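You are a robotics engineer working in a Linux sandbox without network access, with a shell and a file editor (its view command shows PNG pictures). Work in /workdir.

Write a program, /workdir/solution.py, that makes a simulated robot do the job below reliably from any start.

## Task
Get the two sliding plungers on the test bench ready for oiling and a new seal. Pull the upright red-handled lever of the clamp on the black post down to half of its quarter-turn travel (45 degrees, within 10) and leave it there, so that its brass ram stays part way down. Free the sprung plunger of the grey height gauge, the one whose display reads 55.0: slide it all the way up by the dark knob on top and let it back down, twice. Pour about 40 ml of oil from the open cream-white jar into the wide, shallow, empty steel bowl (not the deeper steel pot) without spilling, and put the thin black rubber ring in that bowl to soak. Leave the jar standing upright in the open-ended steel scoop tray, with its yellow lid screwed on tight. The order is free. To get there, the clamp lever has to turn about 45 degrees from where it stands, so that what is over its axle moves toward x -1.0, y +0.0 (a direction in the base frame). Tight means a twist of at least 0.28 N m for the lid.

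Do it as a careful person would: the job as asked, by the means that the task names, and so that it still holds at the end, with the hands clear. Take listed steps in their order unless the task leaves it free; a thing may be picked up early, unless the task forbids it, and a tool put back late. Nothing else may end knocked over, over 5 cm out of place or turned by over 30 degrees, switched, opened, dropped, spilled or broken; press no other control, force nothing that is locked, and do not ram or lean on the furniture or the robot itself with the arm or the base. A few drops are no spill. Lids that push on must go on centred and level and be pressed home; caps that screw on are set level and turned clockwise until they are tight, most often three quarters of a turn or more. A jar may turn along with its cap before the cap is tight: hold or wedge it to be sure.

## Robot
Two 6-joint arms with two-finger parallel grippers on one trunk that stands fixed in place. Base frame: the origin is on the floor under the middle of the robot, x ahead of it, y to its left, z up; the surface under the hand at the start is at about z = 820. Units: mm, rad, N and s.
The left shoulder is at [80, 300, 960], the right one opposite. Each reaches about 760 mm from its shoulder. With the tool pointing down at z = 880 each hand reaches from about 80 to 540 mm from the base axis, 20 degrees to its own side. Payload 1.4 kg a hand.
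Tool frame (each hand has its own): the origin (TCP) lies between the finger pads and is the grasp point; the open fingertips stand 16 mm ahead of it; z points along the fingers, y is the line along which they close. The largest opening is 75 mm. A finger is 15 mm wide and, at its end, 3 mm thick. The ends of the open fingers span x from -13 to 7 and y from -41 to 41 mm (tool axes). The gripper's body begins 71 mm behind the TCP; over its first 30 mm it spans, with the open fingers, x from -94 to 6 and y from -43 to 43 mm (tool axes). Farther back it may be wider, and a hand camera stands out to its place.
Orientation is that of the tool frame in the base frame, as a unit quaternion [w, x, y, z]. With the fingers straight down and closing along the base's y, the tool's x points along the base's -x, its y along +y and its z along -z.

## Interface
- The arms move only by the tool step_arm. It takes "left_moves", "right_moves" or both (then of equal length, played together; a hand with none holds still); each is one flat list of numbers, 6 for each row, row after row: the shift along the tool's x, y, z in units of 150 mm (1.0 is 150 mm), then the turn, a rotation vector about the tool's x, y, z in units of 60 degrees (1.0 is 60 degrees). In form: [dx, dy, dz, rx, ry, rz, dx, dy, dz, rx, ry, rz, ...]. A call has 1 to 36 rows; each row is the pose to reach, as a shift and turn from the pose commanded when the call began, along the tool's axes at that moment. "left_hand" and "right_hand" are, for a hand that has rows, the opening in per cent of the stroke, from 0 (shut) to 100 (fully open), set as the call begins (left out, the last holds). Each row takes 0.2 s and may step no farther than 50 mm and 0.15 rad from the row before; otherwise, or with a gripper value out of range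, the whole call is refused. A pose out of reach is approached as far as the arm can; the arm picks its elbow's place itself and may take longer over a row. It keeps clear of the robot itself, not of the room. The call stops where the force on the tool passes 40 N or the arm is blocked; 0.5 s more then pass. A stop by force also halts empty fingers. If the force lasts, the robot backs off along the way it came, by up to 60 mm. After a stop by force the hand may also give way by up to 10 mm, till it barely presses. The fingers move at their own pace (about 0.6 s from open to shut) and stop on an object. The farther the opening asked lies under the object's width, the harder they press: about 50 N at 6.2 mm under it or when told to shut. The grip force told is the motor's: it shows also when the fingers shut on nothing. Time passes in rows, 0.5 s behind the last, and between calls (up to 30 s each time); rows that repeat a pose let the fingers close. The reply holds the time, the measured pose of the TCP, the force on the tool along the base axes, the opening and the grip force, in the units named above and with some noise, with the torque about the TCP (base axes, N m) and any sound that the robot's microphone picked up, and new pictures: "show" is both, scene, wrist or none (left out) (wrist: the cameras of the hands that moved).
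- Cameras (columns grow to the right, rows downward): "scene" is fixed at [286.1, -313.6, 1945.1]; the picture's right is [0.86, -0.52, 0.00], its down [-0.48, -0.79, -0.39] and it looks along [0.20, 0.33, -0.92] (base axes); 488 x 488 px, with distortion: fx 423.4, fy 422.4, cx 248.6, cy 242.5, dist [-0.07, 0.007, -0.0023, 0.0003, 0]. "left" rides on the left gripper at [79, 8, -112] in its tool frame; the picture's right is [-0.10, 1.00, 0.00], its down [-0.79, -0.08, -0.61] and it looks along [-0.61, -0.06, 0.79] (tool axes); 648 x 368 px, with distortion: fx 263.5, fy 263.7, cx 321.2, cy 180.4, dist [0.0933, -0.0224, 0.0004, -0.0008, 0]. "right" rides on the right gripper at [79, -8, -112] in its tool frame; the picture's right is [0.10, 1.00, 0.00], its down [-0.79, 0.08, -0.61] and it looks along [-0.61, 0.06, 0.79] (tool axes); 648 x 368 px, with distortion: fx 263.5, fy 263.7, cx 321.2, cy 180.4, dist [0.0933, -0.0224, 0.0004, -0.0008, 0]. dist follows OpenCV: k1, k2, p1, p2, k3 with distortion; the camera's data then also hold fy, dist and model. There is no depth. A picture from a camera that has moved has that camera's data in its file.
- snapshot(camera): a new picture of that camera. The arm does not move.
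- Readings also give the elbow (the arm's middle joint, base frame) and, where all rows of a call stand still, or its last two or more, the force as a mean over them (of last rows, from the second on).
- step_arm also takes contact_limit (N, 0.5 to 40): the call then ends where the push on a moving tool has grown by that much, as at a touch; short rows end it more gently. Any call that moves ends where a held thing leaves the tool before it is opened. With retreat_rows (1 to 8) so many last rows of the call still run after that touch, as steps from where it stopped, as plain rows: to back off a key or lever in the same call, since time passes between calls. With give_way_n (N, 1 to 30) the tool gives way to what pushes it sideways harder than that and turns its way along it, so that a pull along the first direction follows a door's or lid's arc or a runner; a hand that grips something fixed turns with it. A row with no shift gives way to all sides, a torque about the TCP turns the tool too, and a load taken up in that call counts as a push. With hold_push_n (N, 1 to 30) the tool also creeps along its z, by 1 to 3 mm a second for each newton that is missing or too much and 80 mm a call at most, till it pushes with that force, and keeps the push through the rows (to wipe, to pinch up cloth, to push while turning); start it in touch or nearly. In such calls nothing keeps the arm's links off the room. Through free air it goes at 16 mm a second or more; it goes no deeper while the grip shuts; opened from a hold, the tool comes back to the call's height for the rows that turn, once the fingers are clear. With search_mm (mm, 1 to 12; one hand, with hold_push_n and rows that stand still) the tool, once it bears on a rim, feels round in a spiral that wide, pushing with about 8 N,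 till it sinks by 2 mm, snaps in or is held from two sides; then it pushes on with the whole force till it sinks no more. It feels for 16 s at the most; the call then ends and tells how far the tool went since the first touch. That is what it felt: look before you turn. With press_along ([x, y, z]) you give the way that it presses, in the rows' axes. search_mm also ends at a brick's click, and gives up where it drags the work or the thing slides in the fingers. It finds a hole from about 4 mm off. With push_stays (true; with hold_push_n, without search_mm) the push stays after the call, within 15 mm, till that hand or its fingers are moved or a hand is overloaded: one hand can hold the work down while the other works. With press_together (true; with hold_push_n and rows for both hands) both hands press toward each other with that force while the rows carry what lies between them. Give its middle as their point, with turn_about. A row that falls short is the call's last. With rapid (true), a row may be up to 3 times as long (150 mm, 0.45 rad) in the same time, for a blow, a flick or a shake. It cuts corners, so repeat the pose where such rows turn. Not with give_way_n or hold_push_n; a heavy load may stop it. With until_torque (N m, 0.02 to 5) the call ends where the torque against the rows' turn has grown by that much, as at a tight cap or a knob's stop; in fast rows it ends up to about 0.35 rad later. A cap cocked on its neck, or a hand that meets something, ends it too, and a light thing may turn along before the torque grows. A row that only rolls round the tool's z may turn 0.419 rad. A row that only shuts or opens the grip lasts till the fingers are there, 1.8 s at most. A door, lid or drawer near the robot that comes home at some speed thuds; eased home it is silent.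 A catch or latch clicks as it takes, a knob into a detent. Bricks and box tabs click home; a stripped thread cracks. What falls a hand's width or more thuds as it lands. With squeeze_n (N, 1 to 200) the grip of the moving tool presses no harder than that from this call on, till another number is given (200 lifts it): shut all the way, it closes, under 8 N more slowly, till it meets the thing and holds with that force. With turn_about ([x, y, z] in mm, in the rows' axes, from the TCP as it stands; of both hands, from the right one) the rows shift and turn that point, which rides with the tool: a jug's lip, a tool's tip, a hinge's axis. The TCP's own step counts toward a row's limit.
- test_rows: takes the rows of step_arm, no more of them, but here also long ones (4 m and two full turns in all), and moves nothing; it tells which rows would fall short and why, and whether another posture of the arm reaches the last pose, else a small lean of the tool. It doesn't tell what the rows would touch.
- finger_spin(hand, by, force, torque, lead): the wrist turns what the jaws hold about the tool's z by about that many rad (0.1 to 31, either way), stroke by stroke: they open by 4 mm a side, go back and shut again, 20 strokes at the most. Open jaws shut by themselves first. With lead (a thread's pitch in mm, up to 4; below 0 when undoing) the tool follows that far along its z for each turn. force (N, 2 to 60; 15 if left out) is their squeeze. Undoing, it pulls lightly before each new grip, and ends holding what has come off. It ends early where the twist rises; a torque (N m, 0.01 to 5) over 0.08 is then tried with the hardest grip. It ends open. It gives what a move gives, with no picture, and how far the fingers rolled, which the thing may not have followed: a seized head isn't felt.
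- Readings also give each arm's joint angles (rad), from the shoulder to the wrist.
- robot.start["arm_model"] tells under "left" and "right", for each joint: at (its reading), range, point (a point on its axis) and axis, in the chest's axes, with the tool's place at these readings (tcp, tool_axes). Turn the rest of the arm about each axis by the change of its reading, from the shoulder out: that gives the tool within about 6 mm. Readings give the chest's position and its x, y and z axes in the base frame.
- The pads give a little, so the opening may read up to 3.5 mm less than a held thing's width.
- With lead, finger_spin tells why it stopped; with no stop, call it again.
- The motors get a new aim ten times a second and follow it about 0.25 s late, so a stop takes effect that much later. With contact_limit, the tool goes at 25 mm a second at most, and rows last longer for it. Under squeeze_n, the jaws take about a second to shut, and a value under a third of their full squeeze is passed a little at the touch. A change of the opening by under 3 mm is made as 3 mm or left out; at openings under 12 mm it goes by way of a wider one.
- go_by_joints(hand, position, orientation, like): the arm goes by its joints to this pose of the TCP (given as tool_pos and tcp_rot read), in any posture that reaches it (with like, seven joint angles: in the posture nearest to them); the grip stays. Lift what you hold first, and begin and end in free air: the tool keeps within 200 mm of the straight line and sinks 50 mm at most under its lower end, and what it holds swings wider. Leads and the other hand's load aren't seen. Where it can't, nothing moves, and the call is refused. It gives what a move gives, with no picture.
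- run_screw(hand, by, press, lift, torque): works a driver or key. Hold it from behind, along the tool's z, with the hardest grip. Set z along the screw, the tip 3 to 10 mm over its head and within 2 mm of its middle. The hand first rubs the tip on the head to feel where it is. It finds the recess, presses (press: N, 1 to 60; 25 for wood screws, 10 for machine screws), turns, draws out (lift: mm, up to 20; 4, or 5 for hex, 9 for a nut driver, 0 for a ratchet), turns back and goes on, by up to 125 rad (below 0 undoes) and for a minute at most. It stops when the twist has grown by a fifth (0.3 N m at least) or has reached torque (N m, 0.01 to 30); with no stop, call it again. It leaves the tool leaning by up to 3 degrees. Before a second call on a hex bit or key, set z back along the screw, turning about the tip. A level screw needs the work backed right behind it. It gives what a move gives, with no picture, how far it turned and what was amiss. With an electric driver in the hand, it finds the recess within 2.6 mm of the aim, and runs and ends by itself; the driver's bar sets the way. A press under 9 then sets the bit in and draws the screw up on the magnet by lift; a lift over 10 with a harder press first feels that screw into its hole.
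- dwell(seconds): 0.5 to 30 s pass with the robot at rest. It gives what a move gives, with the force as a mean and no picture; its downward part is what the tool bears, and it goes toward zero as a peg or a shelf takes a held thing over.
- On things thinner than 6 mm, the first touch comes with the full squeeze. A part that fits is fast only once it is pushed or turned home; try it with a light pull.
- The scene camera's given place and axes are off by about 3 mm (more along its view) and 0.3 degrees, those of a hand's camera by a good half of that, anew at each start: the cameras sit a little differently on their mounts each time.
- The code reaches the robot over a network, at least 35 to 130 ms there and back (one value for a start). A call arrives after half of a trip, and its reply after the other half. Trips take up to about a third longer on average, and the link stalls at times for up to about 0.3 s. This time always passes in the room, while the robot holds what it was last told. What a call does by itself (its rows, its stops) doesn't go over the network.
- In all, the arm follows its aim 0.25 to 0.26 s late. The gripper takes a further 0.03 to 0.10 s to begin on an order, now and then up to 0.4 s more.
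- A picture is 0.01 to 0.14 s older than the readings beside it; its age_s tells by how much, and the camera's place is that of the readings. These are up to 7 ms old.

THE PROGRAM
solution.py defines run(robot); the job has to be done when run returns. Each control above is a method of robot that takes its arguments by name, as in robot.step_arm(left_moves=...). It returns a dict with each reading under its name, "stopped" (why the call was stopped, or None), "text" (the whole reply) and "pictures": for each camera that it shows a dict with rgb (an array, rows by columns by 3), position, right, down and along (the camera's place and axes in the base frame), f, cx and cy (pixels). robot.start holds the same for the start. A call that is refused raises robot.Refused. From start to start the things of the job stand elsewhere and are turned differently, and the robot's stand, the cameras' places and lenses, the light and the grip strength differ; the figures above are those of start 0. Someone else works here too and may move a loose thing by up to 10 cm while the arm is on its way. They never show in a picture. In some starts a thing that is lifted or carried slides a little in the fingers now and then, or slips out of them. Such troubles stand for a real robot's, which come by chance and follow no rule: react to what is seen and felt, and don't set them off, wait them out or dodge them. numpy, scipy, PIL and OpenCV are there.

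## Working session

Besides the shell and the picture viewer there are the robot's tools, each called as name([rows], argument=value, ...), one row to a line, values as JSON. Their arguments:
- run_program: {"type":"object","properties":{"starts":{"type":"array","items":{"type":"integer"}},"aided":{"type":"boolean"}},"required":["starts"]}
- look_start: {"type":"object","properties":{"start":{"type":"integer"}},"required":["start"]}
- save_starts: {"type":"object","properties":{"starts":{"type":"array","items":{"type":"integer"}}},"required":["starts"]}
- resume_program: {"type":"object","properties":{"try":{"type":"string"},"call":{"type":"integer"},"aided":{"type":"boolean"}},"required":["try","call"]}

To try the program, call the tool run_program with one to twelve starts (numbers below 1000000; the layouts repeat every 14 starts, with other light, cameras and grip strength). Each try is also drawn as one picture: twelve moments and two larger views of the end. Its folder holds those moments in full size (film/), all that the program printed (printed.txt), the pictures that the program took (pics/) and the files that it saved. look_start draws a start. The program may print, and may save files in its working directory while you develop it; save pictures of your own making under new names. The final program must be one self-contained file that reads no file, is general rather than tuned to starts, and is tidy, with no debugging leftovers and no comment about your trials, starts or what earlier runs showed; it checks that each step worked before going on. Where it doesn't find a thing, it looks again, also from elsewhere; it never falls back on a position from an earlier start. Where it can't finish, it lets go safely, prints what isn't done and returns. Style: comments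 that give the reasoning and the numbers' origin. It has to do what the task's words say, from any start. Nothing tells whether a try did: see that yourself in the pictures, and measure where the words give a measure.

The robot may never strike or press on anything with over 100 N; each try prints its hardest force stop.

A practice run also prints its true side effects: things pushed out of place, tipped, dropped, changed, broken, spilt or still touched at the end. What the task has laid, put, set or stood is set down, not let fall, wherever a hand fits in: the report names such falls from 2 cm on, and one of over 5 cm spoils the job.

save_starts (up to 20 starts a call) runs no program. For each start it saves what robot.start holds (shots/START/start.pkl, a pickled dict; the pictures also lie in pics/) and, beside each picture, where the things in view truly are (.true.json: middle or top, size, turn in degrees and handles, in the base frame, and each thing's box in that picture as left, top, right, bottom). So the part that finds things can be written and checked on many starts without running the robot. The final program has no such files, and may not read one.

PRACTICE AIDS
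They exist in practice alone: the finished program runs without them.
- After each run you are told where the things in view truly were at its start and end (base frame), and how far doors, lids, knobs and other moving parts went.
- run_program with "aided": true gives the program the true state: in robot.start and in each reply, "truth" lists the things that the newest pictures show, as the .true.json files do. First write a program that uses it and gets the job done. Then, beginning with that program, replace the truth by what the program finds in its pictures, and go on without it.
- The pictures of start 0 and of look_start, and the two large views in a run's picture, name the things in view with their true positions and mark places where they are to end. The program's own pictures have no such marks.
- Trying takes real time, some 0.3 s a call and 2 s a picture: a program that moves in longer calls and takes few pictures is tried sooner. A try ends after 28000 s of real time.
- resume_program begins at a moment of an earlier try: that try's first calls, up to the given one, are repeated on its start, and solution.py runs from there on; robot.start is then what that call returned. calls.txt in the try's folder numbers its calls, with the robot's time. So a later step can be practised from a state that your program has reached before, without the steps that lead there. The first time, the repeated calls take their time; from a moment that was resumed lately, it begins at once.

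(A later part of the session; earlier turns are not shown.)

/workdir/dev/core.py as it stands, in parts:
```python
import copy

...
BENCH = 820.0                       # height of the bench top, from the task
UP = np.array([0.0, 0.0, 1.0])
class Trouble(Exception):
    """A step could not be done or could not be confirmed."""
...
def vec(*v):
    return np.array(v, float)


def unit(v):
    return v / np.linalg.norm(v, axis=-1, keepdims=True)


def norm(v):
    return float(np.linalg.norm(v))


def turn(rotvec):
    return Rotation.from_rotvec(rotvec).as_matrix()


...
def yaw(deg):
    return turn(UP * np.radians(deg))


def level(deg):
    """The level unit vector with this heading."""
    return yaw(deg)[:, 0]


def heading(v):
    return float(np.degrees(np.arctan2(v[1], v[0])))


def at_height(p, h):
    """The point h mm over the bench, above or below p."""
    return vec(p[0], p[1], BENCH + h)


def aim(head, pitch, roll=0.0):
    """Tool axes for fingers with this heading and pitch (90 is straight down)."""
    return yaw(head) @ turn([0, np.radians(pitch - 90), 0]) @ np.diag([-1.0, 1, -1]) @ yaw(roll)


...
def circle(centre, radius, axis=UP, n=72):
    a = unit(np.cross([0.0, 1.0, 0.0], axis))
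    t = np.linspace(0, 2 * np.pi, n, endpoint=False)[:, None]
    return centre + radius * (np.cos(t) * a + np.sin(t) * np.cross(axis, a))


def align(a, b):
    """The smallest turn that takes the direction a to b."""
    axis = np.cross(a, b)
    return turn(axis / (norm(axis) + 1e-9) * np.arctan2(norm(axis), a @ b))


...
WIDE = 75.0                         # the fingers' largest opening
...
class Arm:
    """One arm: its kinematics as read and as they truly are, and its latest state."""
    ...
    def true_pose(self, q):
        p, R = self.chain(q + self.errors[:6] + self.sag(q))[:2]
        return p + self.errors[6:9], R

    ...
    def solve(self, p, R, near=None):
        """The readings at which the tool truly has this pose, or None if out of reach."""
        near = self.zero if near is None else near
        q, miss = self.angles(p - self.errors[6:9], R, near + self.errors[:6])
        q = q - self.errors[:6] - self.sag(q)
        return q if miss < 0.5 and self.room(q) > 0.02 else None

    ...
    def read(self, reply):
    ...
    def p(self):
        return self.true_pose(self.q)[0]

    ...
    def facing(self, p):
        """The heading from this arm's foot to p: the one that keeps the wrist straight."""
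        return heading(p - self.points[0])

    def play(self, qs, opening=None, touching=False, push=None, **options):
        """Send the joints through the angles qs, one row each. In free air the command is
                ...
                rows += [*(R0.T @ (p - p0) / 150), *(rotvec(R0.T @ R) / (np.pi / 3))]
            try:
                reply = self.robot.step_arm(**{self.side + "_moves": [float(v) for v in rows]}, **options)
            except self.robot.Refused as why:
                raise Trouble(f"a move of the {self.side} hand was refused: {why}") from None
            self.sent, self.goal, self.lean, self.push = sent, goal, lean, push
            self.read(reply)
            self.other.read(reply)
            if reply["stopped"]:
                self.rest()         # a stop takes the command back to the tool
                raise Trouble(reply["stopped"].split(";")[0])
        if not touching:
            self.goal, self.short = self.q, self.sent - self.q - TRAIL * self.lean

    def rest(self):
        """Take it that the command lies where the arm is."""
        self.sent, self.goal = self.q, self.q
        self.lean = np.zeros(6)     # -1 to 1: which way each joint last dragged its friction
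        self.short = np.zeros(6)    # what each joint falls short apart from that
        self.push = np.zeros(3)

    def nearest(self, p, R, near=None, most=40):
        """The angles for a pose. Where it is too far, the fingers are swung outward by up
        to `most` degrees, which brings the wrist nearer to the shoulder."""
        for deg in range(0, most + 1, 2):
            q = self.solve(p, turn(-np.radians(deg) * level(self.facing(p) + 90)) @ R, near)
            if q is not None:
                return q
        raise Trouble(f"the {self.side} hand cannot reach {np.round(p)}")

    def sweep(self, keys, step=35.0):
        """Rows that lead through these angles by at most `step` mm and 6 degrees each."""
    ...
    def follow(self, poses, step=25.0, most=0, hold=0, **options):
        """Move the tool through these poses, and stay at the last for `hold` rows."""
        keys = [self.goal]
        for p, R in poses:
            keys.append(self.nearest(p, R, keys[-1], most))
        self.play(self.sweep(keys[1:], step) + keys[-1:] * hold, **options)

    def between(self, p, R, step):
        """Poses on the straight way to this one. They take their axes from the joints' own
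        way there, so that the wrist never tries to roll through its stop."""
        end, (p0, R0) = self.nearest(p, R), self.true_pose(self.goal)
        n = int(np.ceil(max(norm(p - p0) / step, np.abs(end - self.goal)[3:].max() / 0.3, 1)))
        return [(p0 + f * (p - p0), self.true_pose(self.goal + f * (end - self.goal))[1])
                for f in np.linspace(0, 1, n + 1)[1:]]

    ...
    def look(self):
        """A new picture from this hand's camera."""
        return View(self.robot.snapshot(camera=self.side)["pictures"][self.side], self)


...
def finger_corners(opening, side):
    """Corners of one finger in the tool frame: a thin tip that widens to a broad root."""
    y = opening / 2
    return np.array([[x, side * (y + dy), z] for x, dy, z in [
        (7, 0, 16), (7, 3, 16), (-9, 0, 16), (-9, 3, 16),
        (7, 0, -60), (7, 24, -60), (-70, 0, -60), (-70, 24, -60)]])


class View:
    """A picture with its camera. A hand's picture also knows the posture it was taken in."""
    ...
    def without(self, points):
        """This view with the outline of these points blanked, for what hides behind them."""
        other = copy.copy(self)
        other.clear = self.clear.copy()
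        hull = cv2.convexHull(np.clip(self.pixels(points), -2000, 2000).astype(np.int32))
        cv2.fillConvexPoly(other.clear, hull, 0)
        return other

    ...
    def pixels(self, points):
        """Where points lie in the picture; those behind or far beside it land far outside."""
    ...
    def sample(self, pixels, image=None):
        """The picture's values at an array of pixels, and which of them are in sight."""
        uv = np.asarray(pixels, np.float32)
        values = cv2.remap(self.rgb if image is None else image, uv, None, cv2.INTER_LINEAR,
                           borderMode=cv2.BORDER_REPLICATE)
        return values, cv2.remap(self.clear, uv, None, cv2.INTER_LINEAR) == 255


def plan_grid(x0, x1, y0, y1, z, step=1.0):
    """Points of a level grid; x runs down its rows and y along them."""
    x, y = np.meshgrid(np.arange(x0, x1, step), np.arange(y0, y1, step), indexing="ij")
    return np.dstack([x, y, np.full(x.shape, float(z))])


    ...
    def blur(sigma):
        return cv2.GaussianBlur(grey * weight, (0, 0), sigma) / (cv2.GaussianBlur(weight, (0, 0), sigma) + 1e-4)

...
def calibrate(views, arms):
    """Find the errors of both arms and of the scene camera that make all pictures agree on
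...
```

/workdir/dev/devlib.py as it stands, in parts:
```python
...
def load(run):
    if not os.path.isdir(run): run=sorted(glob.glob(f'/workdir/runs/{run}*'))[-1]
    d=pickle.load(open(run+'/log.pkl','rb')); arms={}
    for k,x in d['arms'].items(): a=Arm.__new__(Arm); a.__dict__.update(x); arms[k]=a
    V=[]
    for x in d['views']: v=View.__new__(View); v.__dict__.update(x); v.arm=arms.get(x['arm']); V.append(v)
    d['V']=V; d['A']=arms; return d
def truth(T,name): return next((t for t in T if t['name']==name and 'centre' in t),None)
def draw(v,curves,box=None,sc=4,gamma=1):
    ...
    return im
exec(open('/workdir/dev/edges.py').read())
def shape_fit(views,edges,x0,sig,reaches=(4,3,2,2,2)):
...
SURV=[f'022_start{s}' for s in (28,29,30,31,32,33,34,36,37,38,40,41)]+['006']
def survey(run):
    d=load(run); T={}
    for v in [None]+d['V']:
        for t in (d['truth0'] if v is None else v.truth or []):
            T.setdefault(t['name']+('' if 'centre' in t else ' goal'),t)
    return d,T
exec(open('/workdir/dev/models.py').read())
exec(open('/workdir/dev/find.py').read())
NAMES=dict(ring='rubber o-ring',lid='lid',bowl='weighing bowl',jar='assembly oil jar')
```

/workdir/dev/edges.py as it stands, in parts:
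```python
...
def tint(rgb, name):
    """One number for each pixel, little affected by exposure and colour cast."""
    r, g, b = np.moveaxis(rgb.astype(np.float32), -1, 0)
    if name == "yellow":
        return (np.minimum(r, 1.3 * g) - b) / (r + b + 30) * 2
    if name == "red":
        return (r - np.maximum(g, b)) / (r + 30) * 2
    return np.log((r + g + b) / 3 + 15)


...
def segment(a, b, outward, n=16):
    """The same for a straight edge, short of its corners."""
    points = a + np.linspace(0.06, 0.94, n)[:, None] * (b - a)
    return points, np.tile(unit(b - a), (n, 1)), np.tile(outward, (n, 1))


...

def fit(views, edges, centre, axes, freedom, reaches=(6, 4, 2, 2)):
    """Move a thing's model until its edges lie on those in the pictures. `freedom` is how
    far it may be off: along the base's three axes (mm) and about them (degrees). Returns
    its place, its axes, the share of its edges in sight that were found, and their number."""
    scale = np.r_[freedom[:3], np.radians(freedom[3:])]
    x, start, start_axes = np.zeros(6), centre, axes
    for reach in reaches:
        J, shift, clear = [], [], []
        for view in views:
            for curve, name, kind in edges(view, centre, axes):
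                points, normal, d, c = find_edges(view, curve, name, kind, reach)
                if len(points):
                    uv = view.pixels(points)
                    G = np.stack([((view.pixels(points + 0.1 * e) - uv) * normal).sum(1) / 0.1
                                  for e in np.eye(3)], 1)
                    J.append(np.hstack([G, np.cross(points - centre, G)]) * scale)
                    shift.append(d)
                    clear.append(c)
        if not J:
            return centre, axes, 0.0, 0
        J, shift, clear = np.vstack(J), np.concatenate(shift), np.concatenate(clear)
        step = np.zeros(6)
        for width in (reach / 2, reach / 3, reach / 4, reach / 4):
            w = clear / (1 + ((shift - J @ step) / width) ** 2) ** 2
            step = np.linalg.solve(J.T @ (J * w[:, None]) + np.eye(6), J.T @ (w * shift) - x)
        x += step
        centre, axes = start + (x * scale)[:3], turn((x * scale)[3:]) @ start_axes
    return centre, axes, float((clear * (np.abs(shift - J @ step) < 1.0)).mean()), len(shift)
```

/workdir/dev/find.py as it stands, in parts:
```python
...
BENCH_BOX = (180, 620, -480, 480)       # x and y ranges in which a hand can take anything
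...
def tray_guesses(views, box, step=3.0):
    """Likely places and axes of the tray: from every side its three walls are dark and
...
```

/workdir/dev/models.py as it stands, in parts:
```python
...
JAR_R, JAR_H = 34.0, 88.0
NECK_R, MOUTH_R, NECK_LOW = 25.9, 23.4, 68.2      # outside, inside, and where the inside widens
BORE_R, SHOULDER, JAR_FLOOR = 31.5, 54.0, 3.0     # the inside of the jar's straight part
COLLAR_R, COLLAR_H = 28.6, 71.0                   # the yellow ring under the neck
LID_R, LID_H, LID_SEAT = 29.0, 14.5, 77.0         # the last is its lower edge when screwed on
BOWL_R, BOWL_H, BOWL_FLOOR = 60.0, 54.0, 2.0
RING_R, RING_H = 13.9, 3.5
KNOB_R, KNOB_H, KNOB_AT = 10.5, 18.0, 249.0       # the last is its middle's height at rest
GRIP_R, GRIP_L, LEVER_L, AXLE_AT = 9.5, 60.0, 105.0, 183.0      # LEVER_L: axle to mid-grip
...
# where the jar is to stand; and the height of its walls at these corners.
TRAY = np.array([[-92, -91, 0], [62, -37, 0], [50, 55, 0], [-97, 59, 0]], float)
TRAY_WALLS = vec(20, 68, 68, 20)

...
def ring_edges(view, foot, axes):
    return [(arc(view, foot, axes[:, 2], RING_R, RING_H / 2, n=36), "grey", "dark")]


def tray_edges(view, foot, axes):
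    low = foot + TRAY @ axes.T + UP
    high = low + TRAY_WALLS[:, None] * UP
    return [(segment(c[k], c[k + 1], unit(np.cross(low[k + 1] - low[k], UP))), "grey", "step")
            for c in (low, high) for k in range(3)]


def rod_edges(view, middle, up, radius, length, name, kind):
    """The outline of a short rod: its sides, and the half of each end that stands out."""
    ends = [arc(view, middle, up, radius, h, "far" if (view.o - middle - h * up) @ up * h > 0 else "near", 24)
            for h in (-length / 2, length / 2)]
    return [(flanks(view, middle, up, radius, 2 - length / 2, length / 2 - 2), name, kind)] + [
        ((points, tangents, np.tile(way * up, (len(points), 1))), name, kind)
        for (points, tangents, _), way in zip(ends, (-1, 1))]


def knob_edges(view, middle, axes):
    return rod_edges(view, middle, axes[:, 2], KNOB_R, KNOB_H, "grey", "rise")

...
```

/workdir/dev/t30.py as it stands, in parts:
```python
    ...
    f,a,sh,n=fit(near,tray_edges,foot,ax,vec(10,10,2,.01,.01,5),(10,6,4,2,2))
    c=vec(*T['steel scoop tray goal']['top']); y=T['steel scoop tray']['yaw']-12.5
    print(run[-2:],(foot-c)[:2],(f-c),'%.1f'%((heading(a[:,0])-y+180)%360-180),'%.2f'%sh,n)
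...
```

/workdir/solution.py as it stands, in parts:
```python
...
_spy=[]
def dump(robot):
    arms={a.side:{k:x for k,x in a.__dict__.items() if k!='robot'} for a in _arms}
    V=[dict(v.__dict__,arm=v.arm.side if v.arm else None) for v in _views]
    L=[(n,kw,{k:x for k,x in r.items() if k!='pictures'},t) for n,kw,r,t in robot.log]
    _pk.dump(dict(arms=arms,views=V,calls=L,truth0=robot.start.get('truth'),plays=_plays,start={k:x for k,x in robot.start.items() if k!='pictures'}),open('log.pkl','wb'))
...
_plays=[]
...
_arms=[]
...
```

View /workdir/v/a.png

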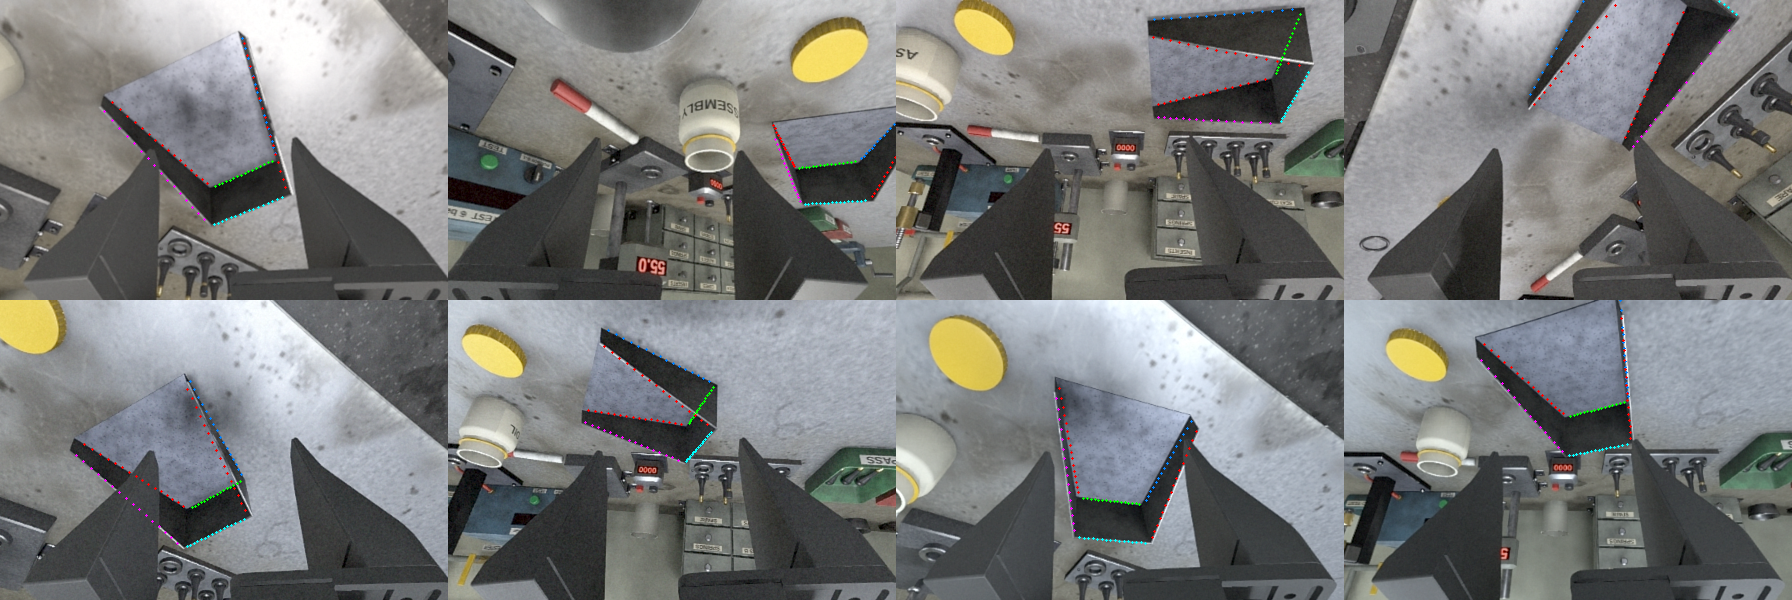

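```bash
cd /workdir/dev; cat > t31.py <<'E'
from devlib import *
X=[]
def E(view,x):
    a,b,w0,w1,h0,h1=x[:6]; foot=F0+x[6:9]*[1,1,1]; axes=yaw(Y0+x[9])
    low=foot+np.array([[-a,-w0,0],[b,-w1,0],[b,w1,0],[-a,w0,0]])@axes.T+UP; high=low+np.array([h0,h1,h1,h0])[:,None]*UP
    return [(segment(c[k],c[k+1],unit(np.cross(low[k+1]-low[k],UP))),'grey','step') for c in (low,high) for k in range(3)]
for run in SURV[:12]:
    d,T=survey(run); V=d['V'][:17]
    foot,ax,sc=tray_guesses(V,BENCH_BOX)[0]
    near=sorted([v for v in V if v.arm],key=lambda v:-(v.sample(v.pixels(foot+TRAY@ax.T)[None])[1].sum()-norm(v.o-foot)/1000))[:6]
    F0,a,sh,n=fit(near,tray_edges,foot,ax,vec(10,10,2,.01,.01,5),(10,6,4,2,2)); Y0=heading(a[:,0])+9.4
    x,sh=shape_fit(near,E,[96,57,75,46.5,20,68,0,0,0,0],[.01,2,2,2,2,2,3,3,2,2]); X.append(x)
    print(run[-2:],x,'%.2f'%sh,'%.1f'%((Y0+x[9]-T['steel scoop tray']['yaw']+180)%360-180))
print(np.median(X,0))
E
python t31.py
```

```text
28 [96.   56.76 74.82 48.48 18.61 65.2   1.06 -0.04  1.43 -1.48] 0.62 -2.9
29 [96.   58.01 73.88 47.65 23.08 65.03 -1.64 -0.77  1.94 -0.74] 0.72 -2.5
30 [96.   57.27 75.03 46.53 21.88 65.85 -1.35 -0.25  2.16 -0.91] 0.51 -2.9
31 [96.   57.63 74.31 47.81 22.43 66.98 -0.54 -0.08 -0.22 -0.95] 0.54 -2.9
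32 [96.   58.27 73.45 47.02 24.88 68.93  0.09  1.17 -0.36 -0.29] 0.50 -2.4
33 [96.   58.35 73.6  47.06 25.76 68.95 -0.25  1.53 -0.55 -0.16] 0.62 -3.0
34 [96.   57.12 74.38 47.07 20.15 63.9  -0.18  0.07  2.36 -0.54] 0.67 -3.0
36 [96.   56.75 74.73 47.36 21.   66.38 -1.31 -0.45  1.27 -0.99] 0.64 -3.1
37 [96.   58.38 73.78 46.85 24.15 67.86 -0.05 -0.24 -0.35 -0.65] 0.50 -3.0
38 [96.   58.31 74.06 47.41 25.64 72.11  0.31  1.93 -3.37 -1.8 ] 0.57 -2.4
40 [96.   55.36 74.55 46.59 13.48 65.93 -1.11 -0.19  2.45 -0.62] 0.48 -2.0
41 [96.   55.75 75.09 48.12 16.25 65.39  0.03 -0.84  2.26 -0.97] 0.59 -3.3
[96.   57.45 74.35 47.21 22.15 66.16 -0.21 -0.13  1.35 -0.82]
```

```bash
cd /workdir/dev; python - <<'E'
s=open('models.py').read()
s=s.replace('''TRAY = np.array([[-92, -91, 0], [62, -37, 0], [50, 55, 0], [-97, 59, 0]], float)
TRAY_WALLS = vec(20, 68, 68, 20)''','''TRAY = np.array([[-96, -74.4, 0], [57.5, -47.2, 0], [57.5, 47.2, 0], [-96, 74.4, 0]])
TRAY_WALLS, TRAY_FLOOR = vec(23, 67.5, 67.5, 23), 2.0''')
a=s.index('def tray_edges'); b=s.index('def rod_edges')
s=s[:a]+'''def tray_edges(view, foot, axes):
    low = foot + TRAY @ axes.T + UP
    high = low + TRAY_WALLS[:, None] * UP
    walls = [(k, unit(np.cross(low[k + 1] - low[k], UP))) for k in range(3)]
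    # Seen from outside, a wall hides the feet of the others.
    near = [cv2.convexHull(view.pixels(np.vstack([low[k:k + 2], high[k:k + 2]])).astype(np.float32))
            for k, outward in walls if (view.o - low[k]) @ outward > 0]
    edges = []
    for k, outward in walls:
        curve = segment(low[k], low[k + 1], outward)
        keep = [all(cv2.pointPolygonTest(hull, tuple(uv), True) < 2 for hull in near)
                for uv in view.pixels(curve[0])]
        edges += [(tuple(part[keep] for part in curve), "grey", "step"),
                  (segment(high[k], high[k + 1], outward), "grey", "step")]
    return edges


'''+s[b:]
open('models.py','w').write(s)
E
cat > find.py <<'E'

# ------------------------------------------------------------- finding things

BENCH_BOX = (180, 620, -480, 480)       # x and y ranges in which a hand can take anything
# How far a fit may move a thing that stands, or is held: mm along and degrees about x, y, z.
STANDING, HELD = vec(8, 8, 2, 0.01, 0.01, 4), vec(4, 4, 4, 4, 4, 0.01)
FOUND = 0.4         # share of edges: real things show over half of theirs, bare bench under a third


def plan_view(view, grid, name):
    """A tint of the picture as it would look from above on a level grid, and where it is seen."""
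    rgb, seen = view.sample(view.pixels(grid))
    if view.arm:    # a hand's camera is no use far off or at a grazing angle
        away = np.linalg.norm(grid - view.o, axis=2)
        seen &= (away < 480) & (view.o[2] - grid[..., 2] > 0.3 * away)
    return tint(rgb, name), seen


def peaks(scores, apart, n=3):
    """The indices of the n best places that lie some cells apart."""
    scores, found = scores.copy(), []
    for _ in range(n):
        i, j = np.unravel_index(scores.argmax(), scores.shape)
        found.append((i, j))
        scores[max(0, i - apart):i + apart, max(0, j - apart):j + apart] = -9
    return found


def box_round(p, reach):
    return p[0] - reach, p[0] + reach, p[1] - reach, p[1] + reach


class Thing:
    """A round thing on the bench: how it looks, and where it was last seen. It is first
    spotted by level `circles`: radius, height, the distance from there to either side of
    the edge, the tint, and the kind of edge."""

    def __init__(self, name, radius, height, edges, circles):
        self.name, self.radius, self.height, self.edges, self.circles = name, radius, height, edges, circles
        self.foot, self.axes = None, np.eye(3)

    def posts(self):
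        """Upright cylinders that it fills: x, y, radius and height."""
        return np.array([[*self.foot[:2], self.radius, self.height]])

    def outline(self, foot, axes, margin=0.0):
        """Points round its foot and its top."""
        up = axes[:, 2]
        return np.vstack([circle(foot + h * up, self.radius + margin, up, 12) for h in (-margin, self.height + margin)])

    def guesses(self, views, box, step=1.25):
        """The places in the box, with axes, round which the circles show best."""
        total, count = 0, 0
        rows, columns = (int((box[k + 1] - box[k]) / step) for k in (0, 2))
        for radius, height, width, name, kind in self.circles:
            pad = int((radius + width) / step) + 2
            grid = plan_grid(-pad, rows + pad, -pad, columns + pad, 0) * step + [box[0], box[2], BENCH + height]

            def at(image, offset):
                i, j = np.round(offset).astype(int) + pad
                return image[i:i + rows, j:j + columns]

            for view in views:
                image, seen = plan_view(view, grid, name)
                for spoke in circle(np.zeros(3), 1 / step, n=24)[:, :2]:
                    inner, line, outer = (at(image, (radius + d) * spoke) for d in (-width, 0, width))
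                    answer = (np.minimum(inner, outer) - line if kind == "dark" else
                              line - np.maximum(inner, outer) if kind == "bright" else
                              (inner - outer) / 3 if kind == "fall" else np.abs(inner - outer))
                    weight = at(seen, (radius - width) * spoke) & at(seen, (radius + width) * spoke)
                    total = total + weight * np.clip(answer, -0.05, 0.25)
                    count = count + weight.astype(np.float32)
        # Half a blank view is added, so that a glimpse of a few spokes can't score well.
        scores = total / (count + 12 * len(self.circles))
        return [(vec(box[0] + i * step, box[2] + j * step, BENCH), np.eye(3)) for i, j in peaks(scores, 16)]

    def match(self, views, foot, axes):
        """Fit it near a place, in the pictures that show most of that place from nearest."""
        outline = self.outline(foot, axes)
        views = sorted(views, key=lambda v: norm(v.o - foot) / (v.sample(v.pixels(outline)[None])[1].mean() + 1e-3))
        foot, axes, share, n = fit(views[:3], self.edges, at_height(foot, 0), axes, STANDING)
        return at_height(foot, 0), axes, share if n >= 20 else 0.0

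    def search(self, views, box=BENCH_BOX):
        """Look for it all over the box. Tells whether it was found."""
        for guess in self.guesses(views, box):
            foot, axes, share = self.match(views, *guess)
            if share >= FOUND:
                self.foot, self.axes = foot, axes
                return True
        return False


class Tray(Thing):
    def posts(self):
        corners = np.c_[(self.foot + TRAY @ self.axes.T)[:, :2], np.full(4, 4.0), TRAY_WALLS]
        return np.vstack([np.linspace(a, b, 12) for a, b in zip(corners, corners[1:])])

    def outline(self, foot, axes, margin=0.0):
        low = foot + TRAY @ axes.T
        return np.vstack([low, low + TRAY_WALLS[:, None] * UP])

    def guesses(self, views, box, step=3.0):
        """From every side its three walls are dark, and the floor between them is not."""
        pad = 60
        grid = plan_grid(box[0] - pad * step, box[1] + pad * step, box[2] - pad * step, box[3] + pad * step,
                         BENCH + 8, step)
        images, seen = np.array([plan_view(view, grid, "grey") for view in views]).transpose(1, 0, 2, 3)
        mean = (images * seen).sum(0) / np.maximum(seen.sum(0), 1)
        dark = np.clip(np.percentile(mean[seen.any(0)], 60) - mean, 0, 1.0) * seen.any(0)
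        scores = []
        for angle in range(0, 360, 5):
            corners = TRAY @ yaw(angle).T
            wall, floor, outside = np.zeros((3, 2 * pad + 1, 2 * pad + 1), np.float32)
            for image, size, thickness in ((wall, 1.0, 2), (floor, 0.45, 6), (outside, 1.6, 3)):
                pixels = np.round(16 * (corners[:, 1::-1] * size / step + pad)).astype(np.int32)
                cv2.polylines(image, [pixels], False, 1.0, thickness, shift=4)
            kernel = wall / wall.sum() - 0.6 * floor / floor.sum() - 0.4 * outside / outside.sum()
            scores.append(cv2.filter2D(dark.astype(np.float32), -1, kernel)[pad:-pad, pad:-pad])
        best, angle = np.max(scores, axis=0), 5 * np.argmax(scores, axis=0)
        return [(at_height(grid[i + pad, j + pad], 0), yaw(angle[i, j])) for i, j in peaks(best, 10)]


def bench_front(views):
    """The x of the bench's front edge, where the dark floor ends."""
    grid = plan_grid(120, 360, -200, 200, BENCH, 2.0)
    images, seen = np.array([plan_view(view, grid, "grey") for view in views]).transpose(1, 0, 2, 3)
    both = seen[:, 4:] * seen[:, :-4]
    rise = (np.clip(images[:, 4:] - images[:, :-4], -0.5, 0.5) * both).sum((0, 2)) / (both.sum((0, 2)) + 50)
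    return grid[rise.argmax() + 2, 0, 0]


def redness(view, points):
    """How red (0 to 1) the picture is at a grid of points; nan where they are out of sight."""
    rgb, seen = view.sample(view.pixels(points))
    return np.where(seen, np.clip((tint(rgb, "red") - 0.3) / 0.6, 0, 1), np.nan)


def red_patch(views, low, high, width):
    """The place at the back of the bench that is red between these heights from every side,
    or None. Other red things lie at other heights, so their sight lines don't meet there."""
    grids = [plan_grid(540, 800, -450, 450, BENCH + h, 2.5) for h in np.linspace(low, high, 5)]
    reds = np.array([cv2.GaussianBlur(np.mean([redness(view, grid) for grid in grids], axis=0), (0, 0), width / 8)
                     for view in views])
    count = np.isfinite(reds).sum(0)
    scores = np.exp(np.nansum(np.log(reds + 0.01), axis=0) / np.maximum(count, 1)) * (count >= 3)
    best = peaks(scores, 1, 1)[0]
    return at_height(grids[0][best], 0) if scores[best] > 0.35 else None


def lever_way(angle):
    """The direction of the lever when pulled toward the robot by this angle."""
    return turn([0, -np.radians(angle), 0]) @ UP


def lever_angle(views, axle):
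    """The angle at which the lever's red grip shows in these pictures, or None."""
    angles = np.arange(-20.0, 110.0)
    radii = np.linspace(LEVER_L - GRIP_L / 2 + 5, LEVER_L + GRIP_L / 2 - 5, 11)
    points = axle + radii[:, None] * np.array([lever_way(a) for a in angles])[:, None]
    red = np.prod([np.nan_to_num(redness(view, points)).mean(1) for view in views], axis=0)
    weight = np.maximum(red - 0.6 * red.max(), 0) * (np.abs(angles - angles[red.argmax()]) < 15)
    return float(weight @ angles / weight.sum()) if red.max() > 0.5 ** len(views) else None


# -------------------------------------------------------------------- the oil

SLICES = np.arange(JAR_FLOOR, JAR_H, 0.25) + 0.125          # heights of thin slices of the jar
SLICE_R = np.interp(SLICES, [SHOULDER, NECK_LOW], [BORE_R, MOUTH_R])


def oil_volume(height):
    """The ml in the upright jar when the oil stands this high."""
    return float(np.interp(height, SLICES, np.cumsum(np.pi * SLICE_R ** 2) * 0.25 / 1000))


def oil_kept(tilt):
    """The ml that stay in the jar at this tilt: all that lies lower than the lip."""
    t = np.radians(tilt)
    c = np.clip((MOUTH_R - (JAR_H - SLICES) / np.tan(t)) / SLICE_R, -1, 1)
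    return float((SLICE_R ** 2 * (np.arccos(c) - c * np.sqrt(1 - c * c))).sum() * 0.25 / 1000)


def oil_profile(view, foot):
    """For each slice of the standing jar, how much lighter the far wall looks just below
    it than just above it, through the mouth; nan where it is out of sight."""
    away = heading(foot - view.o)
    spokes = np.array([level(away + a) for a in range(-45, 46)])
    wall = foot + SLICES[:, None, None] * UP + SLICE_R[:, None, None] * spokes
    rgb, seen = view.sample(view.pixels(wall))
    for h in (JAR_H, NECK_LOW):
        part = (foot[2] + h - view.o[2]) / (wall[..., 2:] - view.o[2])
        seen &= np.linalg.norm((view.o + part * (wall - view.o) - foot)[..., :2], axis=2) < MOUTH_R - 1.2
    grey = cv2.blur(tint(rgb, "grey"), (5, 7))
    step = np.roll(grey, 5, 0) - np.roll(grey, -5, 0)
    seen = np.roll(seen, 8, 0) & np.roll(seen, -8, 0)
    count = seen.sum(1)
    return np.where(count >= 20, (np.clip(step, -0.4, 0.4) * seen).sum(1) / np.maximum(count, 1), np.nan)


def oil_height(profiles):
    """Where the oil's sheen begins in these profiles, or None if no clear step shows."""
    count = np.isfinite(profiles).sum(0)
    step = np.nansum(profiles, axis=0) / np.sqrt(np.maximum(count, 1))
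    return float(SLICES[step.argmax()]) if step.max() > 0.06 else None
E
cat > things.py <<'E'
def make_things():
    return dict(
        ring=Thing("ring", RING_R + 2, RING_H, ring_edges, [(RING_R, RING_H / 2, 4.0, "grey", "dark")]),
        lid=Thing("lid", LID_R, LID_H, lid_edges, [(LID_R, LID_H / 2, 9.0, "yellow", "fall")]),
        bowl=Thing("bowl", BOWL_R, BOWL_H, bowl_edges, [(BOWL_R - 0.5, BOWL_H, 3.0, "grey", "step")]),
        jar=Thing("jar", JAR_R, JAR_H, jar_edges, [((NECK_R + MOUTH_R) / 2, JAR_H, 3.5, "grey", "bright"),
                                                   (COLLAR_R - 1, COLLAR_H + 1, 4.5, "yellow", "bright")]),
        tray=Tray("tray", 90, 68, tray_edges, None))
E
cat > t32.py <<'E'
from devlib import *
exec(open('things.py').read())
for run in SURV:
    d,T=survey(run); V=d['V'][:17]; TH=make_things(); s=run[-2:]+' edge %d'%bench_front(V); t0=time.time()
    for n,t in TH.items():
        c=vec(*(T[NAMES[n]]['centre'] if n!='tray' else T['steel scoop tray goal']['top']))
        ms=[t.match(V,*g) for g in t.guesses(V,BENCH_BOX)]
        f,a,_=ms[0]; sc=fit(V[16:],t.edges,f,a,vec(2,2,1,.01,.01,1),(2,2))[2]
        off=max(fit(V[16:],t.edges,f+40*level(k),a,vec(2,2,1,.01,.01,1),(2,2))[2] for k in range(0,360,60))
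        s+=f' | {n} {norm((f-c)[:2]):3.0f} '+' '.join('%.2f'%m[2] for m in ms)+' (%.2f %.2f)'%(sc,off)
    print(s.replace('0.','.'),'%.0f'%(time.time()-t0),flush=True)
d=load('008'); V=d['V']
for i in (6,7,8,9,10):
    v=V[i]; c=vec(313,-3,820) if i<8 else vec(312,1.5,821)
    c,ax,sh,n=fit([v],jar_edges,c,np.eye(3),STANDING); p=oil_profile(v,c); print(i,c,'%.2f'%sh,oil_height([p]),np.nanmax(p),SLICES[np.isfinite(p)][[0,-1]])
E
python t32.py
```

```text
28 edge 220 | ring   4 .69 .38 .36 (1.00 .07) | lid   4 .59 .06 .17 (.77 .01) | bowl   6 .58 .23 .25 (.98 .17) | jar   6 .76 .12 .13 (.92 .33) | tray   5 .68 .42 .43 (.87 .39) 4
29 edge 260 | ring   9 .81 .20 .17 (1.00 .17) | lid   7 .81 .15 .11 (.99 .06) | bowl   6 .55 .33 .29 (1.00 .26) | jar   8 .71 .19 .14 (.90 .14) | tray   7 .73 .52 .31 (.96 .26) 4
30 edge 260 | ring   6 .71 .48 .29 (1.00 .25) | lid   8 .66 .22 .12 (.99 .05) | bowl   6 .63 .30 .31 (.89 .21) | jar   9 .86 .25 .21 (.91 .18) | tray   5 .52 .38 .26 (.65 .37) 4
31 edge 266 | ring   4 .74 .29 .22 (1.00 .05) | lid   1 .75 .14 .04 (.80 .03) | bowl   6 .75 .29 .31 (.76 .21) | jar   2 .91 .19 .23 (.92 .20) | tray   7 .35 .30 .35 (.48 .24) 4
32 edge 264 | ring   3 .84 .14 .18 (1.00 .00) | lid   3 .76 .15 .11 (.84 .06) | bowl   1 .65 .23 .23 (.91 .19) | jar   1 .71 .21 .14 (.93 .18) | tray   2 .51 .24 .31 (.86 .27) 4
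33 edge 260 | ring   6 .91 .48 .18 (1.00 .14) | lid   6 .72 .19 .11 (.87 .02) | bowl   2 .76 .29 .20 (.94 .24) | jar   4 .65 .28 .07 (.83 .23) | tray   6 .63 .14 .15 (.73 .42) 4
34 edge 264 | ring   9 .75 .46 .36 (1.00 .13) | lid   7 .75 .23 .14 (.99 .09) | bowl   7 .73 .29 .28 (.85 .30) | jar  10 .67 .27 .39 (.91 .25) | tray   6 .65 .26 .44 (.79 .36) 4
36 edge 264 | ring   4 .83 .32 .11 (1.00 .01) | lid   6 .70 .25 .08 (.93 .02) | bowl   5 .65 .25 .22 (.62 .18) | jar   8 .68 .23 .29 (1.00 .12) | tray   9 .49 .23 .34 (.68 .47) 4
37 edge 262 | ring   5 .59 .50 .55 (1.00 .34) | lid   4 .65 .24 .09 (.90 .06) | bowl   4 .65 .27 .28 (.94 .17) | jar   6 .76 .25 .23 (.98 .19) | tray   4 .48 .33 .33 (.80 .29) 4
38 edge 210 | ring   2 .89 .38 .50 (1.00 .03) | lid   4 .71 .10 .14 (.89 .07) | bowl   1 .61 .24 .26 (.84 .20) | jar   2 .74 .17 .20 (.94 .15) | tray   2 .47 .33 .35 (.69 .33) 4
40 edge 268 | ring   9 .71 .24 .32 (.97 .06) | lid   7 .71 .21 .11 (1.00 .05) | bowl   8 .62 .26 .27 (.91 .21) | jar   8 .69 .11 .09 (.92 .17) | tray   4 .46 .27 .26 (.80 .37) 4
41 edge 264 | ring   2 .76 .28 .39 (1.00 .06) | lid   3 .78 .23 .12 (.93 .06) | bowl   3 .64 .22 .33 (.77 .16) | jar   4 .65 .25 .25 (.91 .18) | tray  13 .62 .42 .33 (.67 .46) 4
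06 edge 266 | ring   3 .71 .25 .23 (1.00 .29) | lid   2 .72 .12 .16 (.96 .06) | bowl   4 .57 .33 .29 (.97 .18) | jar   2 .87 .16 .24 (.94 .23) | tray   1 .65 .21 .19 (.85 .37) 4
6 [311.27  -1.98 820.67] 0.89 11.625 0.11776240841372983 [ 5.12 48.62]
7 [311.2   -1.74 821.24] 0.79 40.875 0.21712703495235233 [ 5.12 59.38]
8 [311.75   1.93 822.25] 0.91 41.125 0.1951667271303327 [ 5.12 48.62]
9 [311.71   1.41 821.56] 0.91 41.125 0.2424456837413075 [ 5.12 52.38]
10 [313.95   1.28 819.92] 0.63 41.125 0.26603035077656784 [29.88 64.12]
```

```bash
cd /workdir/dev; python - <<'E'
s=open('find.py').read()
a=s.index('    def match'); b=s.index('    def search')
s=s[:a]+'''    def match(self, views, foot, axes):
        """Fit it near a place in each of the pictures that show most of that place from
        nearest. The middle one of three results counts, as one view may be blocked."""
        outline = self.outline(foot, axes)
        views = sorted(views, key=lambda v: norm(v.o - foot) / (v.sample(v.pixels(outline)[None])[1].mean() + 1e-3))
        fits = sorted((fit([view], self.edges, foot, axes, STANDING) for view in views[:3]), key=lambda f: f[2])
        return fits[len(fits) // 2]

'''+s[b:]
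open('find.py','w').write(s)
s=open('edges.py').read()
s=s.replace('reaches=(6, 4, 2, 2)','reaches=(9, 6, 4, 2, 2)')
s=s.replace('''    its place, its axes, the share of its edges in sight that were found, and their number."""''','''    its place, its axes, and the share of its edges in sight that were found."""''')
s=s.replace('''        if not J:
            return centre, axes, 0.0, 0
''','''        if sum(map(len, J)) < 15:
            return start, start_axes, 0.0
''')
s=s.replace('''.mean()), len(shift)''','''.mean())''')
open('edges.py','w').write(s)
E
sed -i 's/c,ax,sh,n=fit/c,ax,sh=fit/' t32.py; python t32.py
```

```text
28 edge 220 | ring   6 .90 .64 .44 (1.00 .07) | lid   8 .76 .74 .26 (.76 .03) | bowl   6 .77 .29 .26 (.96 .18) | jar   6 .96 .10 .18 (.92 .32) | tray   2 .66 .42 .51 (.90 .34) 4
29 edge 260 | ring   8 .81 .31 .21 (1.00 .17) | lid   8 .82 .16 .66 (.99 .05) | bowl   4 .75 .32 .37 (.98 .36) | jar   7 .77 .21 .16 (.90 .13) | tray   6 .72 .57 .41 (.96 .27) 4
30 edge 260 | ring   6 .86 .50 .25 (1.00 .12) | lid   4 .98 .37 .04 (.99 .06) | bowl   6 .84 .35 .36 (.92 .21) | jar   6 .88 .26 .00 (.90 .22) | tray   2 .67 .35 .26 (.58 .36) 4
31 edge 266 | ring   4 .92 .26 .26 (1.00 .03) | lid   1 .74 .17 .05 (.80 .02) | bowl   6 .83 .31 .32 (.75 .20) | jar   1 .93 .20 .17 (.92 .17) | tray   1 .61 .45 .38 (.88 .22) 4
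32 edge 264 | ring   3 .97 .12 .22 (1.00 .00) | lid   2 .80 .17 .68 (.83 .06) | bowl   1 .78 .30 .29 (.88 .20) | jar   2 .90 .14 .23 (.93 .20) | tray   4 .65 .25 .33 (.94 .22) 4
33 edge 260 | ring   6 .94 .61 .16 (1.00 .15) | lid   5 .75 .22 .28 (.87 .05) | bowl   3 .85 .28 .22 (.95 .27) | jar   7 .94 .00 .05 (.82 .16) | tray   6 .63 .18 .30 (.72 .42) 4
34 edge 264 | ring   6 .97 .55 .42 (1.00 .11) | lid  10 .81 .32 .81 (.99 .07) | bowl   7 .84 .28 .31 (.86 .30) | jar   8 .82 .13 .00 (.88 .24) | tray   4 .64 .22 .44 (.85 .34) 4
36 edge 264 | ring   7 .92 .31 .16 (1.00 .02) | lid   2 .74 .31 .07 (.93 .03) | bowl   3 .70 .25 .21 (.57 .15) | jar   4 .98 .00 .15 (1.00 .13) | tray   1 .52 .25 .30 (.93 .48) 4
37 edge 262 | ring   5 .92 .47 .58 (1.00 .31) | lid   3 .99 .35 .07 (.89 .05) | bowl   5 .76 .30 .35 (.96 .16) | jar   4 .94 .00 .00 (.98 .20) | tray   1 .61 .33 .30 (.94 .33) 4
38 edge 210 | ring   3 .89 .60 .54 (1.00 .09) | lid   4 .81 .69 .31 (.89 .06) | bowl   2 .68 .28 .24 (.84 .17) | jar   5 .96 .21 .14 (.94 .16) | tray   3 .47 .34 .30 (.67 .32) 4
40 edge 268 | ring   9 .83 .25 .00 (.97 .04) | lid   5 .82 .33 .07 (1.00 .04) | bowl   7 .74 .29 .29 (.92 .21) | jar  10 .88 .15 .18 (.93 .16) | tray   4 .52 .33 .62 (.85 .31) 4
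41 edge 264 | ring   3 .97 .30 .44 (1.00 .09) | lid   5 .81 .26 .05 (.93 .05) | bowl   6 .86 .30 .32 (.75 .18) | jar   4 .90 .14 .30 (.96 .20) | tray  10 .68 .48 .31 (.65 .46) 4
06 edge 266 | ring   3 .83 .21 .24 (1.00 .26) | lid   3 .91 .74 .22 (.97 .05) | bowl   7 .83 .38 .30 (.95 .18) | jar   2 .92 .15 .00 (.96 .25) | tray   1 .68 .41 .25 (.85 .35) 4
6 [311.27  -1.97 820.67] 0.89 11.625 0.11783111488426125 [ 5.12 48.62]
7 [311.2   -1.74 821.25] 0.79 40.875 0.21708955869569882 [ 5.12 59.38]
8 [311.75   1.92 822.27] 0.91 41.125 0.1951491752367341 [ 5.12 48.62]
9 [311.72   1.42 821.56] 0.90 41.125 0.24242359203296704 [ 5.12 52.38]
10 [314.47   1.61 819.12] 0.73 41.375 0.26107145335576304 [29.62 64.12]
```

```bash
cd /workdir/dev; rm things.py survey.py; python - <<'E'
s=open('core.py').read()
s=s.replace('''        """The angles for a pose. Where it is too far, the fingers are swung outward by up
        to `most` degrees, which brings the wrist nearer to the shoulder."""
        for deg in range(0, most + 1, 2):
            q = self.solve(p, turn(-np.radians(deg) * level(self.facing(p) + 90)) @ R, near)
''','''        """The angles for a pose. Where it is too far, the hand leans back by up to `most`
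        degrees, about the foot of what it holds: that brings the wrist nearer the shoulder."""
        pivot = self.load.foot if self.load else np.zeros(3)
        for deg in range(0, most + 1, 2):
            leaning = turn(-np.radians(deg) * level(self.facing(p) + 90)) @ R
            q = self.solve(p + (R - leaning) @ pivot, leaning, near)
''')
s=s.replace('''        end, (p0, R0) = self.nearest(p, R), self.true_pose(self.goal)
''','''        end = self.nearest(p, R)
        p0, p = self.true_pose(self.goal)[0], self.true_pose(end)[0]
''')
s=s.replace('''            if reply["stopped"]:
                self.rest()         # a stop takes the command back to the tool
                raise Trouble(reply["stopped"].split(";")[0])
''','''            if reply["stopped"]:
                self.rest()         # a stop takes the command back to the tool
                raise Trouble(reply["stopped"].split(";")[0])
            if self.load and not self.holding():
                raise Trouble(f"the {self.load.thing.name} has left the {self.side} hand")
''')
s=s.replace('''    def rest(self):''','''    def holding(self):
        """Whether the fingers still stand as far apart as when they took their load."""
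        return bool(self.load) and self.opening > max(self.load.width - 6, self.load.width / 2)

    def rest(self):''')
open('core.py','w').write(s)
s=open('edges.py').read()
s=s.replace('''    return np.log((r + g + b) / 3 + 15)''','''    grey = np.log((r + g + b) / 3 + 15)
    return 0.3 * grey if name == "black" else grey      # for edges far starker than stains''')
open('edges.py','w').write(s)
s=open('models.py').read()
s=s.replace('''n=36), "grey", "dark")''','''n=36), "black", "dark")''')
s=s.replace('''(tuple(part[keep] for part in curve), "grey", "step"),
                  (segment(high[k], high[k + 1], outward), "grey", "step")''','''(tuple(part[keep] for part in curve), "black", "step"),
                  (segment(high[k], high[k + 1], outward), "black", "step")''')
open('models.py','w').write(s)
s=open('find.py').read()
s=s.replace('''    """A round thing on the bench: how it looks, and where it was last seen. It is first
    spotted by level `circles`: radius, height, the distance from there to either side of
    the edge, the tint, and the kind of edge."""

    def __init__(self, name, radius, height, edges, circles):
        self.name, self.radius, self.height, self.edges, self.circles = name, radius, height, edges, circles
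        self.foot, self.axes = None, np.eye(3)
''','''    """A round thing on the bench: how it looks, and where it was last seen. It is first
    spotted by level `circles`: radius, height, the distance from there to either side of
    the edge, the tint, and the kind of edge. `hold` is how it is taken: at what height,
    how far ahead of the TCP on the pads, and how wide it is there."""

    def __init__(self, name, radius, height, edges, circles=None, hold=None):
        self.name, self.radius, self.height = name, radius, height
        self.edges, self.circles, self.hold = edges, circles, hold
        self.foot, self.axes, self.sure = None, np.eye(3), False
''')
s=s.replace('''            if share >= FOUND:
                self.foot, self.axes = foot, axes
                return True
        return False
''','''            self.sure = share >= FOUND
            if self.sure:
                self.foot, self.axes = foot, axes
                break
        return self.sure
''')
s=s.replace('''def bench_front(views):''','''def things():
    ring = Thing("ring", RING_R + 2, RING_H, ring_edges, [(RING_R, RING_H / 2, 4.0, "grey", "dark")],
                 hold=(0, 16, RING_H))
    lid = Thing("lid", LID_R, LID_H, lid_edges, [(LID_R, LID_H / 2, 9.0, "yellow", "fall")],
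                hold=(8, 11, 2 * LID_R))
    jar = Thing("jar", JAR_R, JAR_H, jar_edges, [((NECK_R + MOUTH_R) / 2, JAR_H, 3.5, "grey", "bright"),
                                                 (COLLAR_R - 1, COLLAR_H + 1, 4.5, "yellow", "bright")],
                hold=(44, 0, 2 * JAR_R))
    closed = Thing("closed jar", JAR_R, LID_SEAT + LID_H, closed_jar_edges,
                   [(LID_R, LID_SEAT + LID_H / 2, 9.0, "yellow", "fall")], hold=(LID_SEAT + 8, 9, 2 * LID_R))
    bowl = Thing("bowl", BOWL_R, BOWL_H, bowl_edges, [(BOWL_R - 0.5, BOWL_H, 3.0, "grey", "step")])
    return ring, lid, jar, closed, bowl, Tray("tray", 90, TRAY_WALLS.max(), tray_edges)


def bench_front(views):''')
open('find.py','w').write(s)
E
cat > hands.py <<'E'

# ------------------------------------------------------- handling loose things

# Postures for a look round, for the left hand (mirrored for the right): x, y, height over the
# bench, heading, pitch and roll. They stay over the loose things and short of the fixtures,
# and bend the wrist in many ways so that each joint's error shows by itself.
SURVEY = [(300, 370, 165, 10, 85, 0), (340, 290, 160, 25, 75, 70), (330, 190, 160, -15, 88, -55),
          (390, 120, 150, -40, 65, 0), (350, 80, 160, -25, 80, 45), (400, 210, 175, -50, 70, -45),
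          (440, 300, 170, -20, 72, 20), (290, 250, 190, -10, 60, -15)]
FACING_BACK = [(400, 120, 280, -5, 24, 0), (400, 320, 285, -22, 24, 0)]     # toward the fixtures
PARK = (250, 420, 200, 30, 65, 0)       # out of the way and out of the scene camera's sight line
OVERHEAD = 120.0        # an empty hand travels this high: well over the closed jar, the tallest thing
SKIM = 18.0             # a load travels only this far over what is under it, so a slip is harmless
# How far from its foot an arm can still point straight down over the standing jar; the
# left one has to do so higher up, with the lid.
TOP_REACH = {"left": 415.0, "right": 445.0}


def posture(arm, spec, shift=0.0):
    x, y, h, head, pitch, roll = spec
    return at_height((x - shift, arm.out * (y + shift)), h + abs(shift)), aim(arm.out * head, pitch, arm.out * roll)


def hand_shape(arm, opening):
    """Balls that cover the fingers, the gripper's face and the camera: x, y, z and radius."""
    corners = [finger_corners(opening, side) for side in (-1, 1)]
    fingers = np.vstack([np.linspace(c[:4], c[4:], 7).reshape(-1, 3) for c in corners])
    face = plan_grid(-94, 7, -43, 44, -71, 21.5).reshape(-1, 3)
    return np.vstack([np.pad(np.vstack([fingers, face]), ((0, 0), (0, 1))), [*arm.eye, 25]])


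def beside(points, posts):
    """The level distance from each point to each post's wall."""
    return np.linalg.norm(points[..., None, :2] - posts[:, :2], axis=-1) - posts[:, 2]


def clearance(shape, poses, posts):
    """The least gap between these balls, at these tool poses, and the posts."""
    points = np.array([p + shape[:, :3] @ R.T for p, R in poses])
    side, above = beside(points, posts), points[..., 2:] - BENCH - posts[:, 3]
    gap = np.hypot(np.maximum(side, 0), np.maximum(above, 0)) + np.minimum(np.maximum(side, above), 0)
    return float((gap - shape[:, 3:]).min())


class Load:
    """What a hand holds: its foot and axes in the tool frame, and where it was taken."""

    def __init__(self, arm, thing, foot):
        self.arm, self.thing, self.width, self.origin = arm, thing, arm.opening, foot
        self.foot, self.axes = arm.R.T @ (foot - arm.p), arm.R.T

    def pose(self):
        return self.arm.p + self.arm.R @ self.foot, self.arm.R @ self.axes

    def measure(self, view):
        """Find it afresh in the hand, as it may slide in the fingers. Tells whether it shows."""
        foot, axes, share = fit([view], self.thing.edges, *self.pose(), HELD)
        if share >= FOUND:
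            self.foot, self.axes = self.arm.R.T @ (foot - self.arm.p), self.arm.R.T @ axes
        return share >= FOUND

    def standing(self, spot, R):
        """The tool's pose, with axes near R, at which it stands upright on the spot."""
        R = align(R @ self.axes[:, 2], UP) @ R
        return spot - R @ self.foot, R


class Bench:
    """Both arms and what is known of the bench: looking, taking, carrying and setting down."""

    def __init__(self, robot):
        self.robot = robot
        self.left, self.right = self.arms = Arm(robot, "left"), Arm(robot, "right")
        self.left.other, self.right.other = self.right, self.left
        self.ring, self.lid, self.jar, self.closed, self.bowl, self.tray = things()
        self.loose = [self.ring, self.lid, self.jar, self.bowl, self.tray]      # lying about by themselves
        self.scene_errors = self.front = self.gauge = self.clamp = None
        self.rounds = 0     # looks round so far
        self.tries = 0      # failed tries at the present step

    def shift(self, count):
        """0 at first, then ever other offsets: what is tried again is tried from elsewhere."""
        return (0, 25, -25, 45, -45)[count % 5]

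    def scene(self):
        return View(self.robot.snapshot(camera="scene")["pictures"]["scene"], errors=self.scene_errors)

    def look_round(self):
        """Picture the bench from many sides, learn the arms' errors, and find everything."""
        shift, self.rounds = self.shift(self.rounds) / 2, self.rounds + 1
        down, back = [], []
        for arm in self.arms:
            self.rise(arm)
        for arm in self.arms:
            for spec in SURVEY + (FACING_BACK if self.gauge is None or self.clamp is None else []):
                self.travel(arm, *posture(arm, spec, shift))
                (down if spec in SURVEY else back).append(arm.look())
            self.park(arm)
        down.append(self.scene())
        if self.scene_errors is None:
            errors, agreeing = calibrate(down, self.arms)
            if min(agreeing) < 5:
                raise Trouble("too few pictures of the bench agree to tell where the hands truly are")
            self.scene_errors, self.front = errors, bench_front(down)
        for thing in self.loose:
            thing.search(down)
        if back:
            for view in back:
                view.place(view.arm.errors)
            self.gauge = red_patch(back, 176, 191, 45)      # the height of the display's digits
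            self.clamp = red_patch(back, AXLE_AT + LEVER_L - 25, AXLE_AT + LEVER_L + 25, 2 * GRIP_R)

    def check_places(self, needed):
        """With the arms parked, make sure that nothing has been moved; else look round again."""
        if self.scene_errors is not None:
            view = self.scene()
            for thing in self.loose:
                if thing.sure:
                    thing.sure = fit([view], thing.edges, thing.foot, thing.axes, STANDING / 3, (2, 2))[2] >= 0.5
        if self.scene_errors is None or any(not t.sure and (t in needed or t.foot is not None) for t in self.loose):
            self.look_round()

    def need(self, *wanted):
        for thing in wanted:
            if not thing.sure:
                raise Trouble(f"the {thing.name} was not found")

    def see(self, arm, thing):
        """Take a close look at a thing to learn just where it stands. Returns the picture."""
        view = arm.look()
        if arm.load:
            arm.load.measure(view)
            view = view.without(arm.load.thing.outline(*arm.load.pose(), margin=2))
        foot, axes, share = fit([view], thing.edges, at_height(thing.foot, 0), thing.axes, STANDING)
        if share < FOUND or norm(foot - thing.foot) > 18:
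            thing.search([view, self.scene()], box_round(thing.foot, 130))
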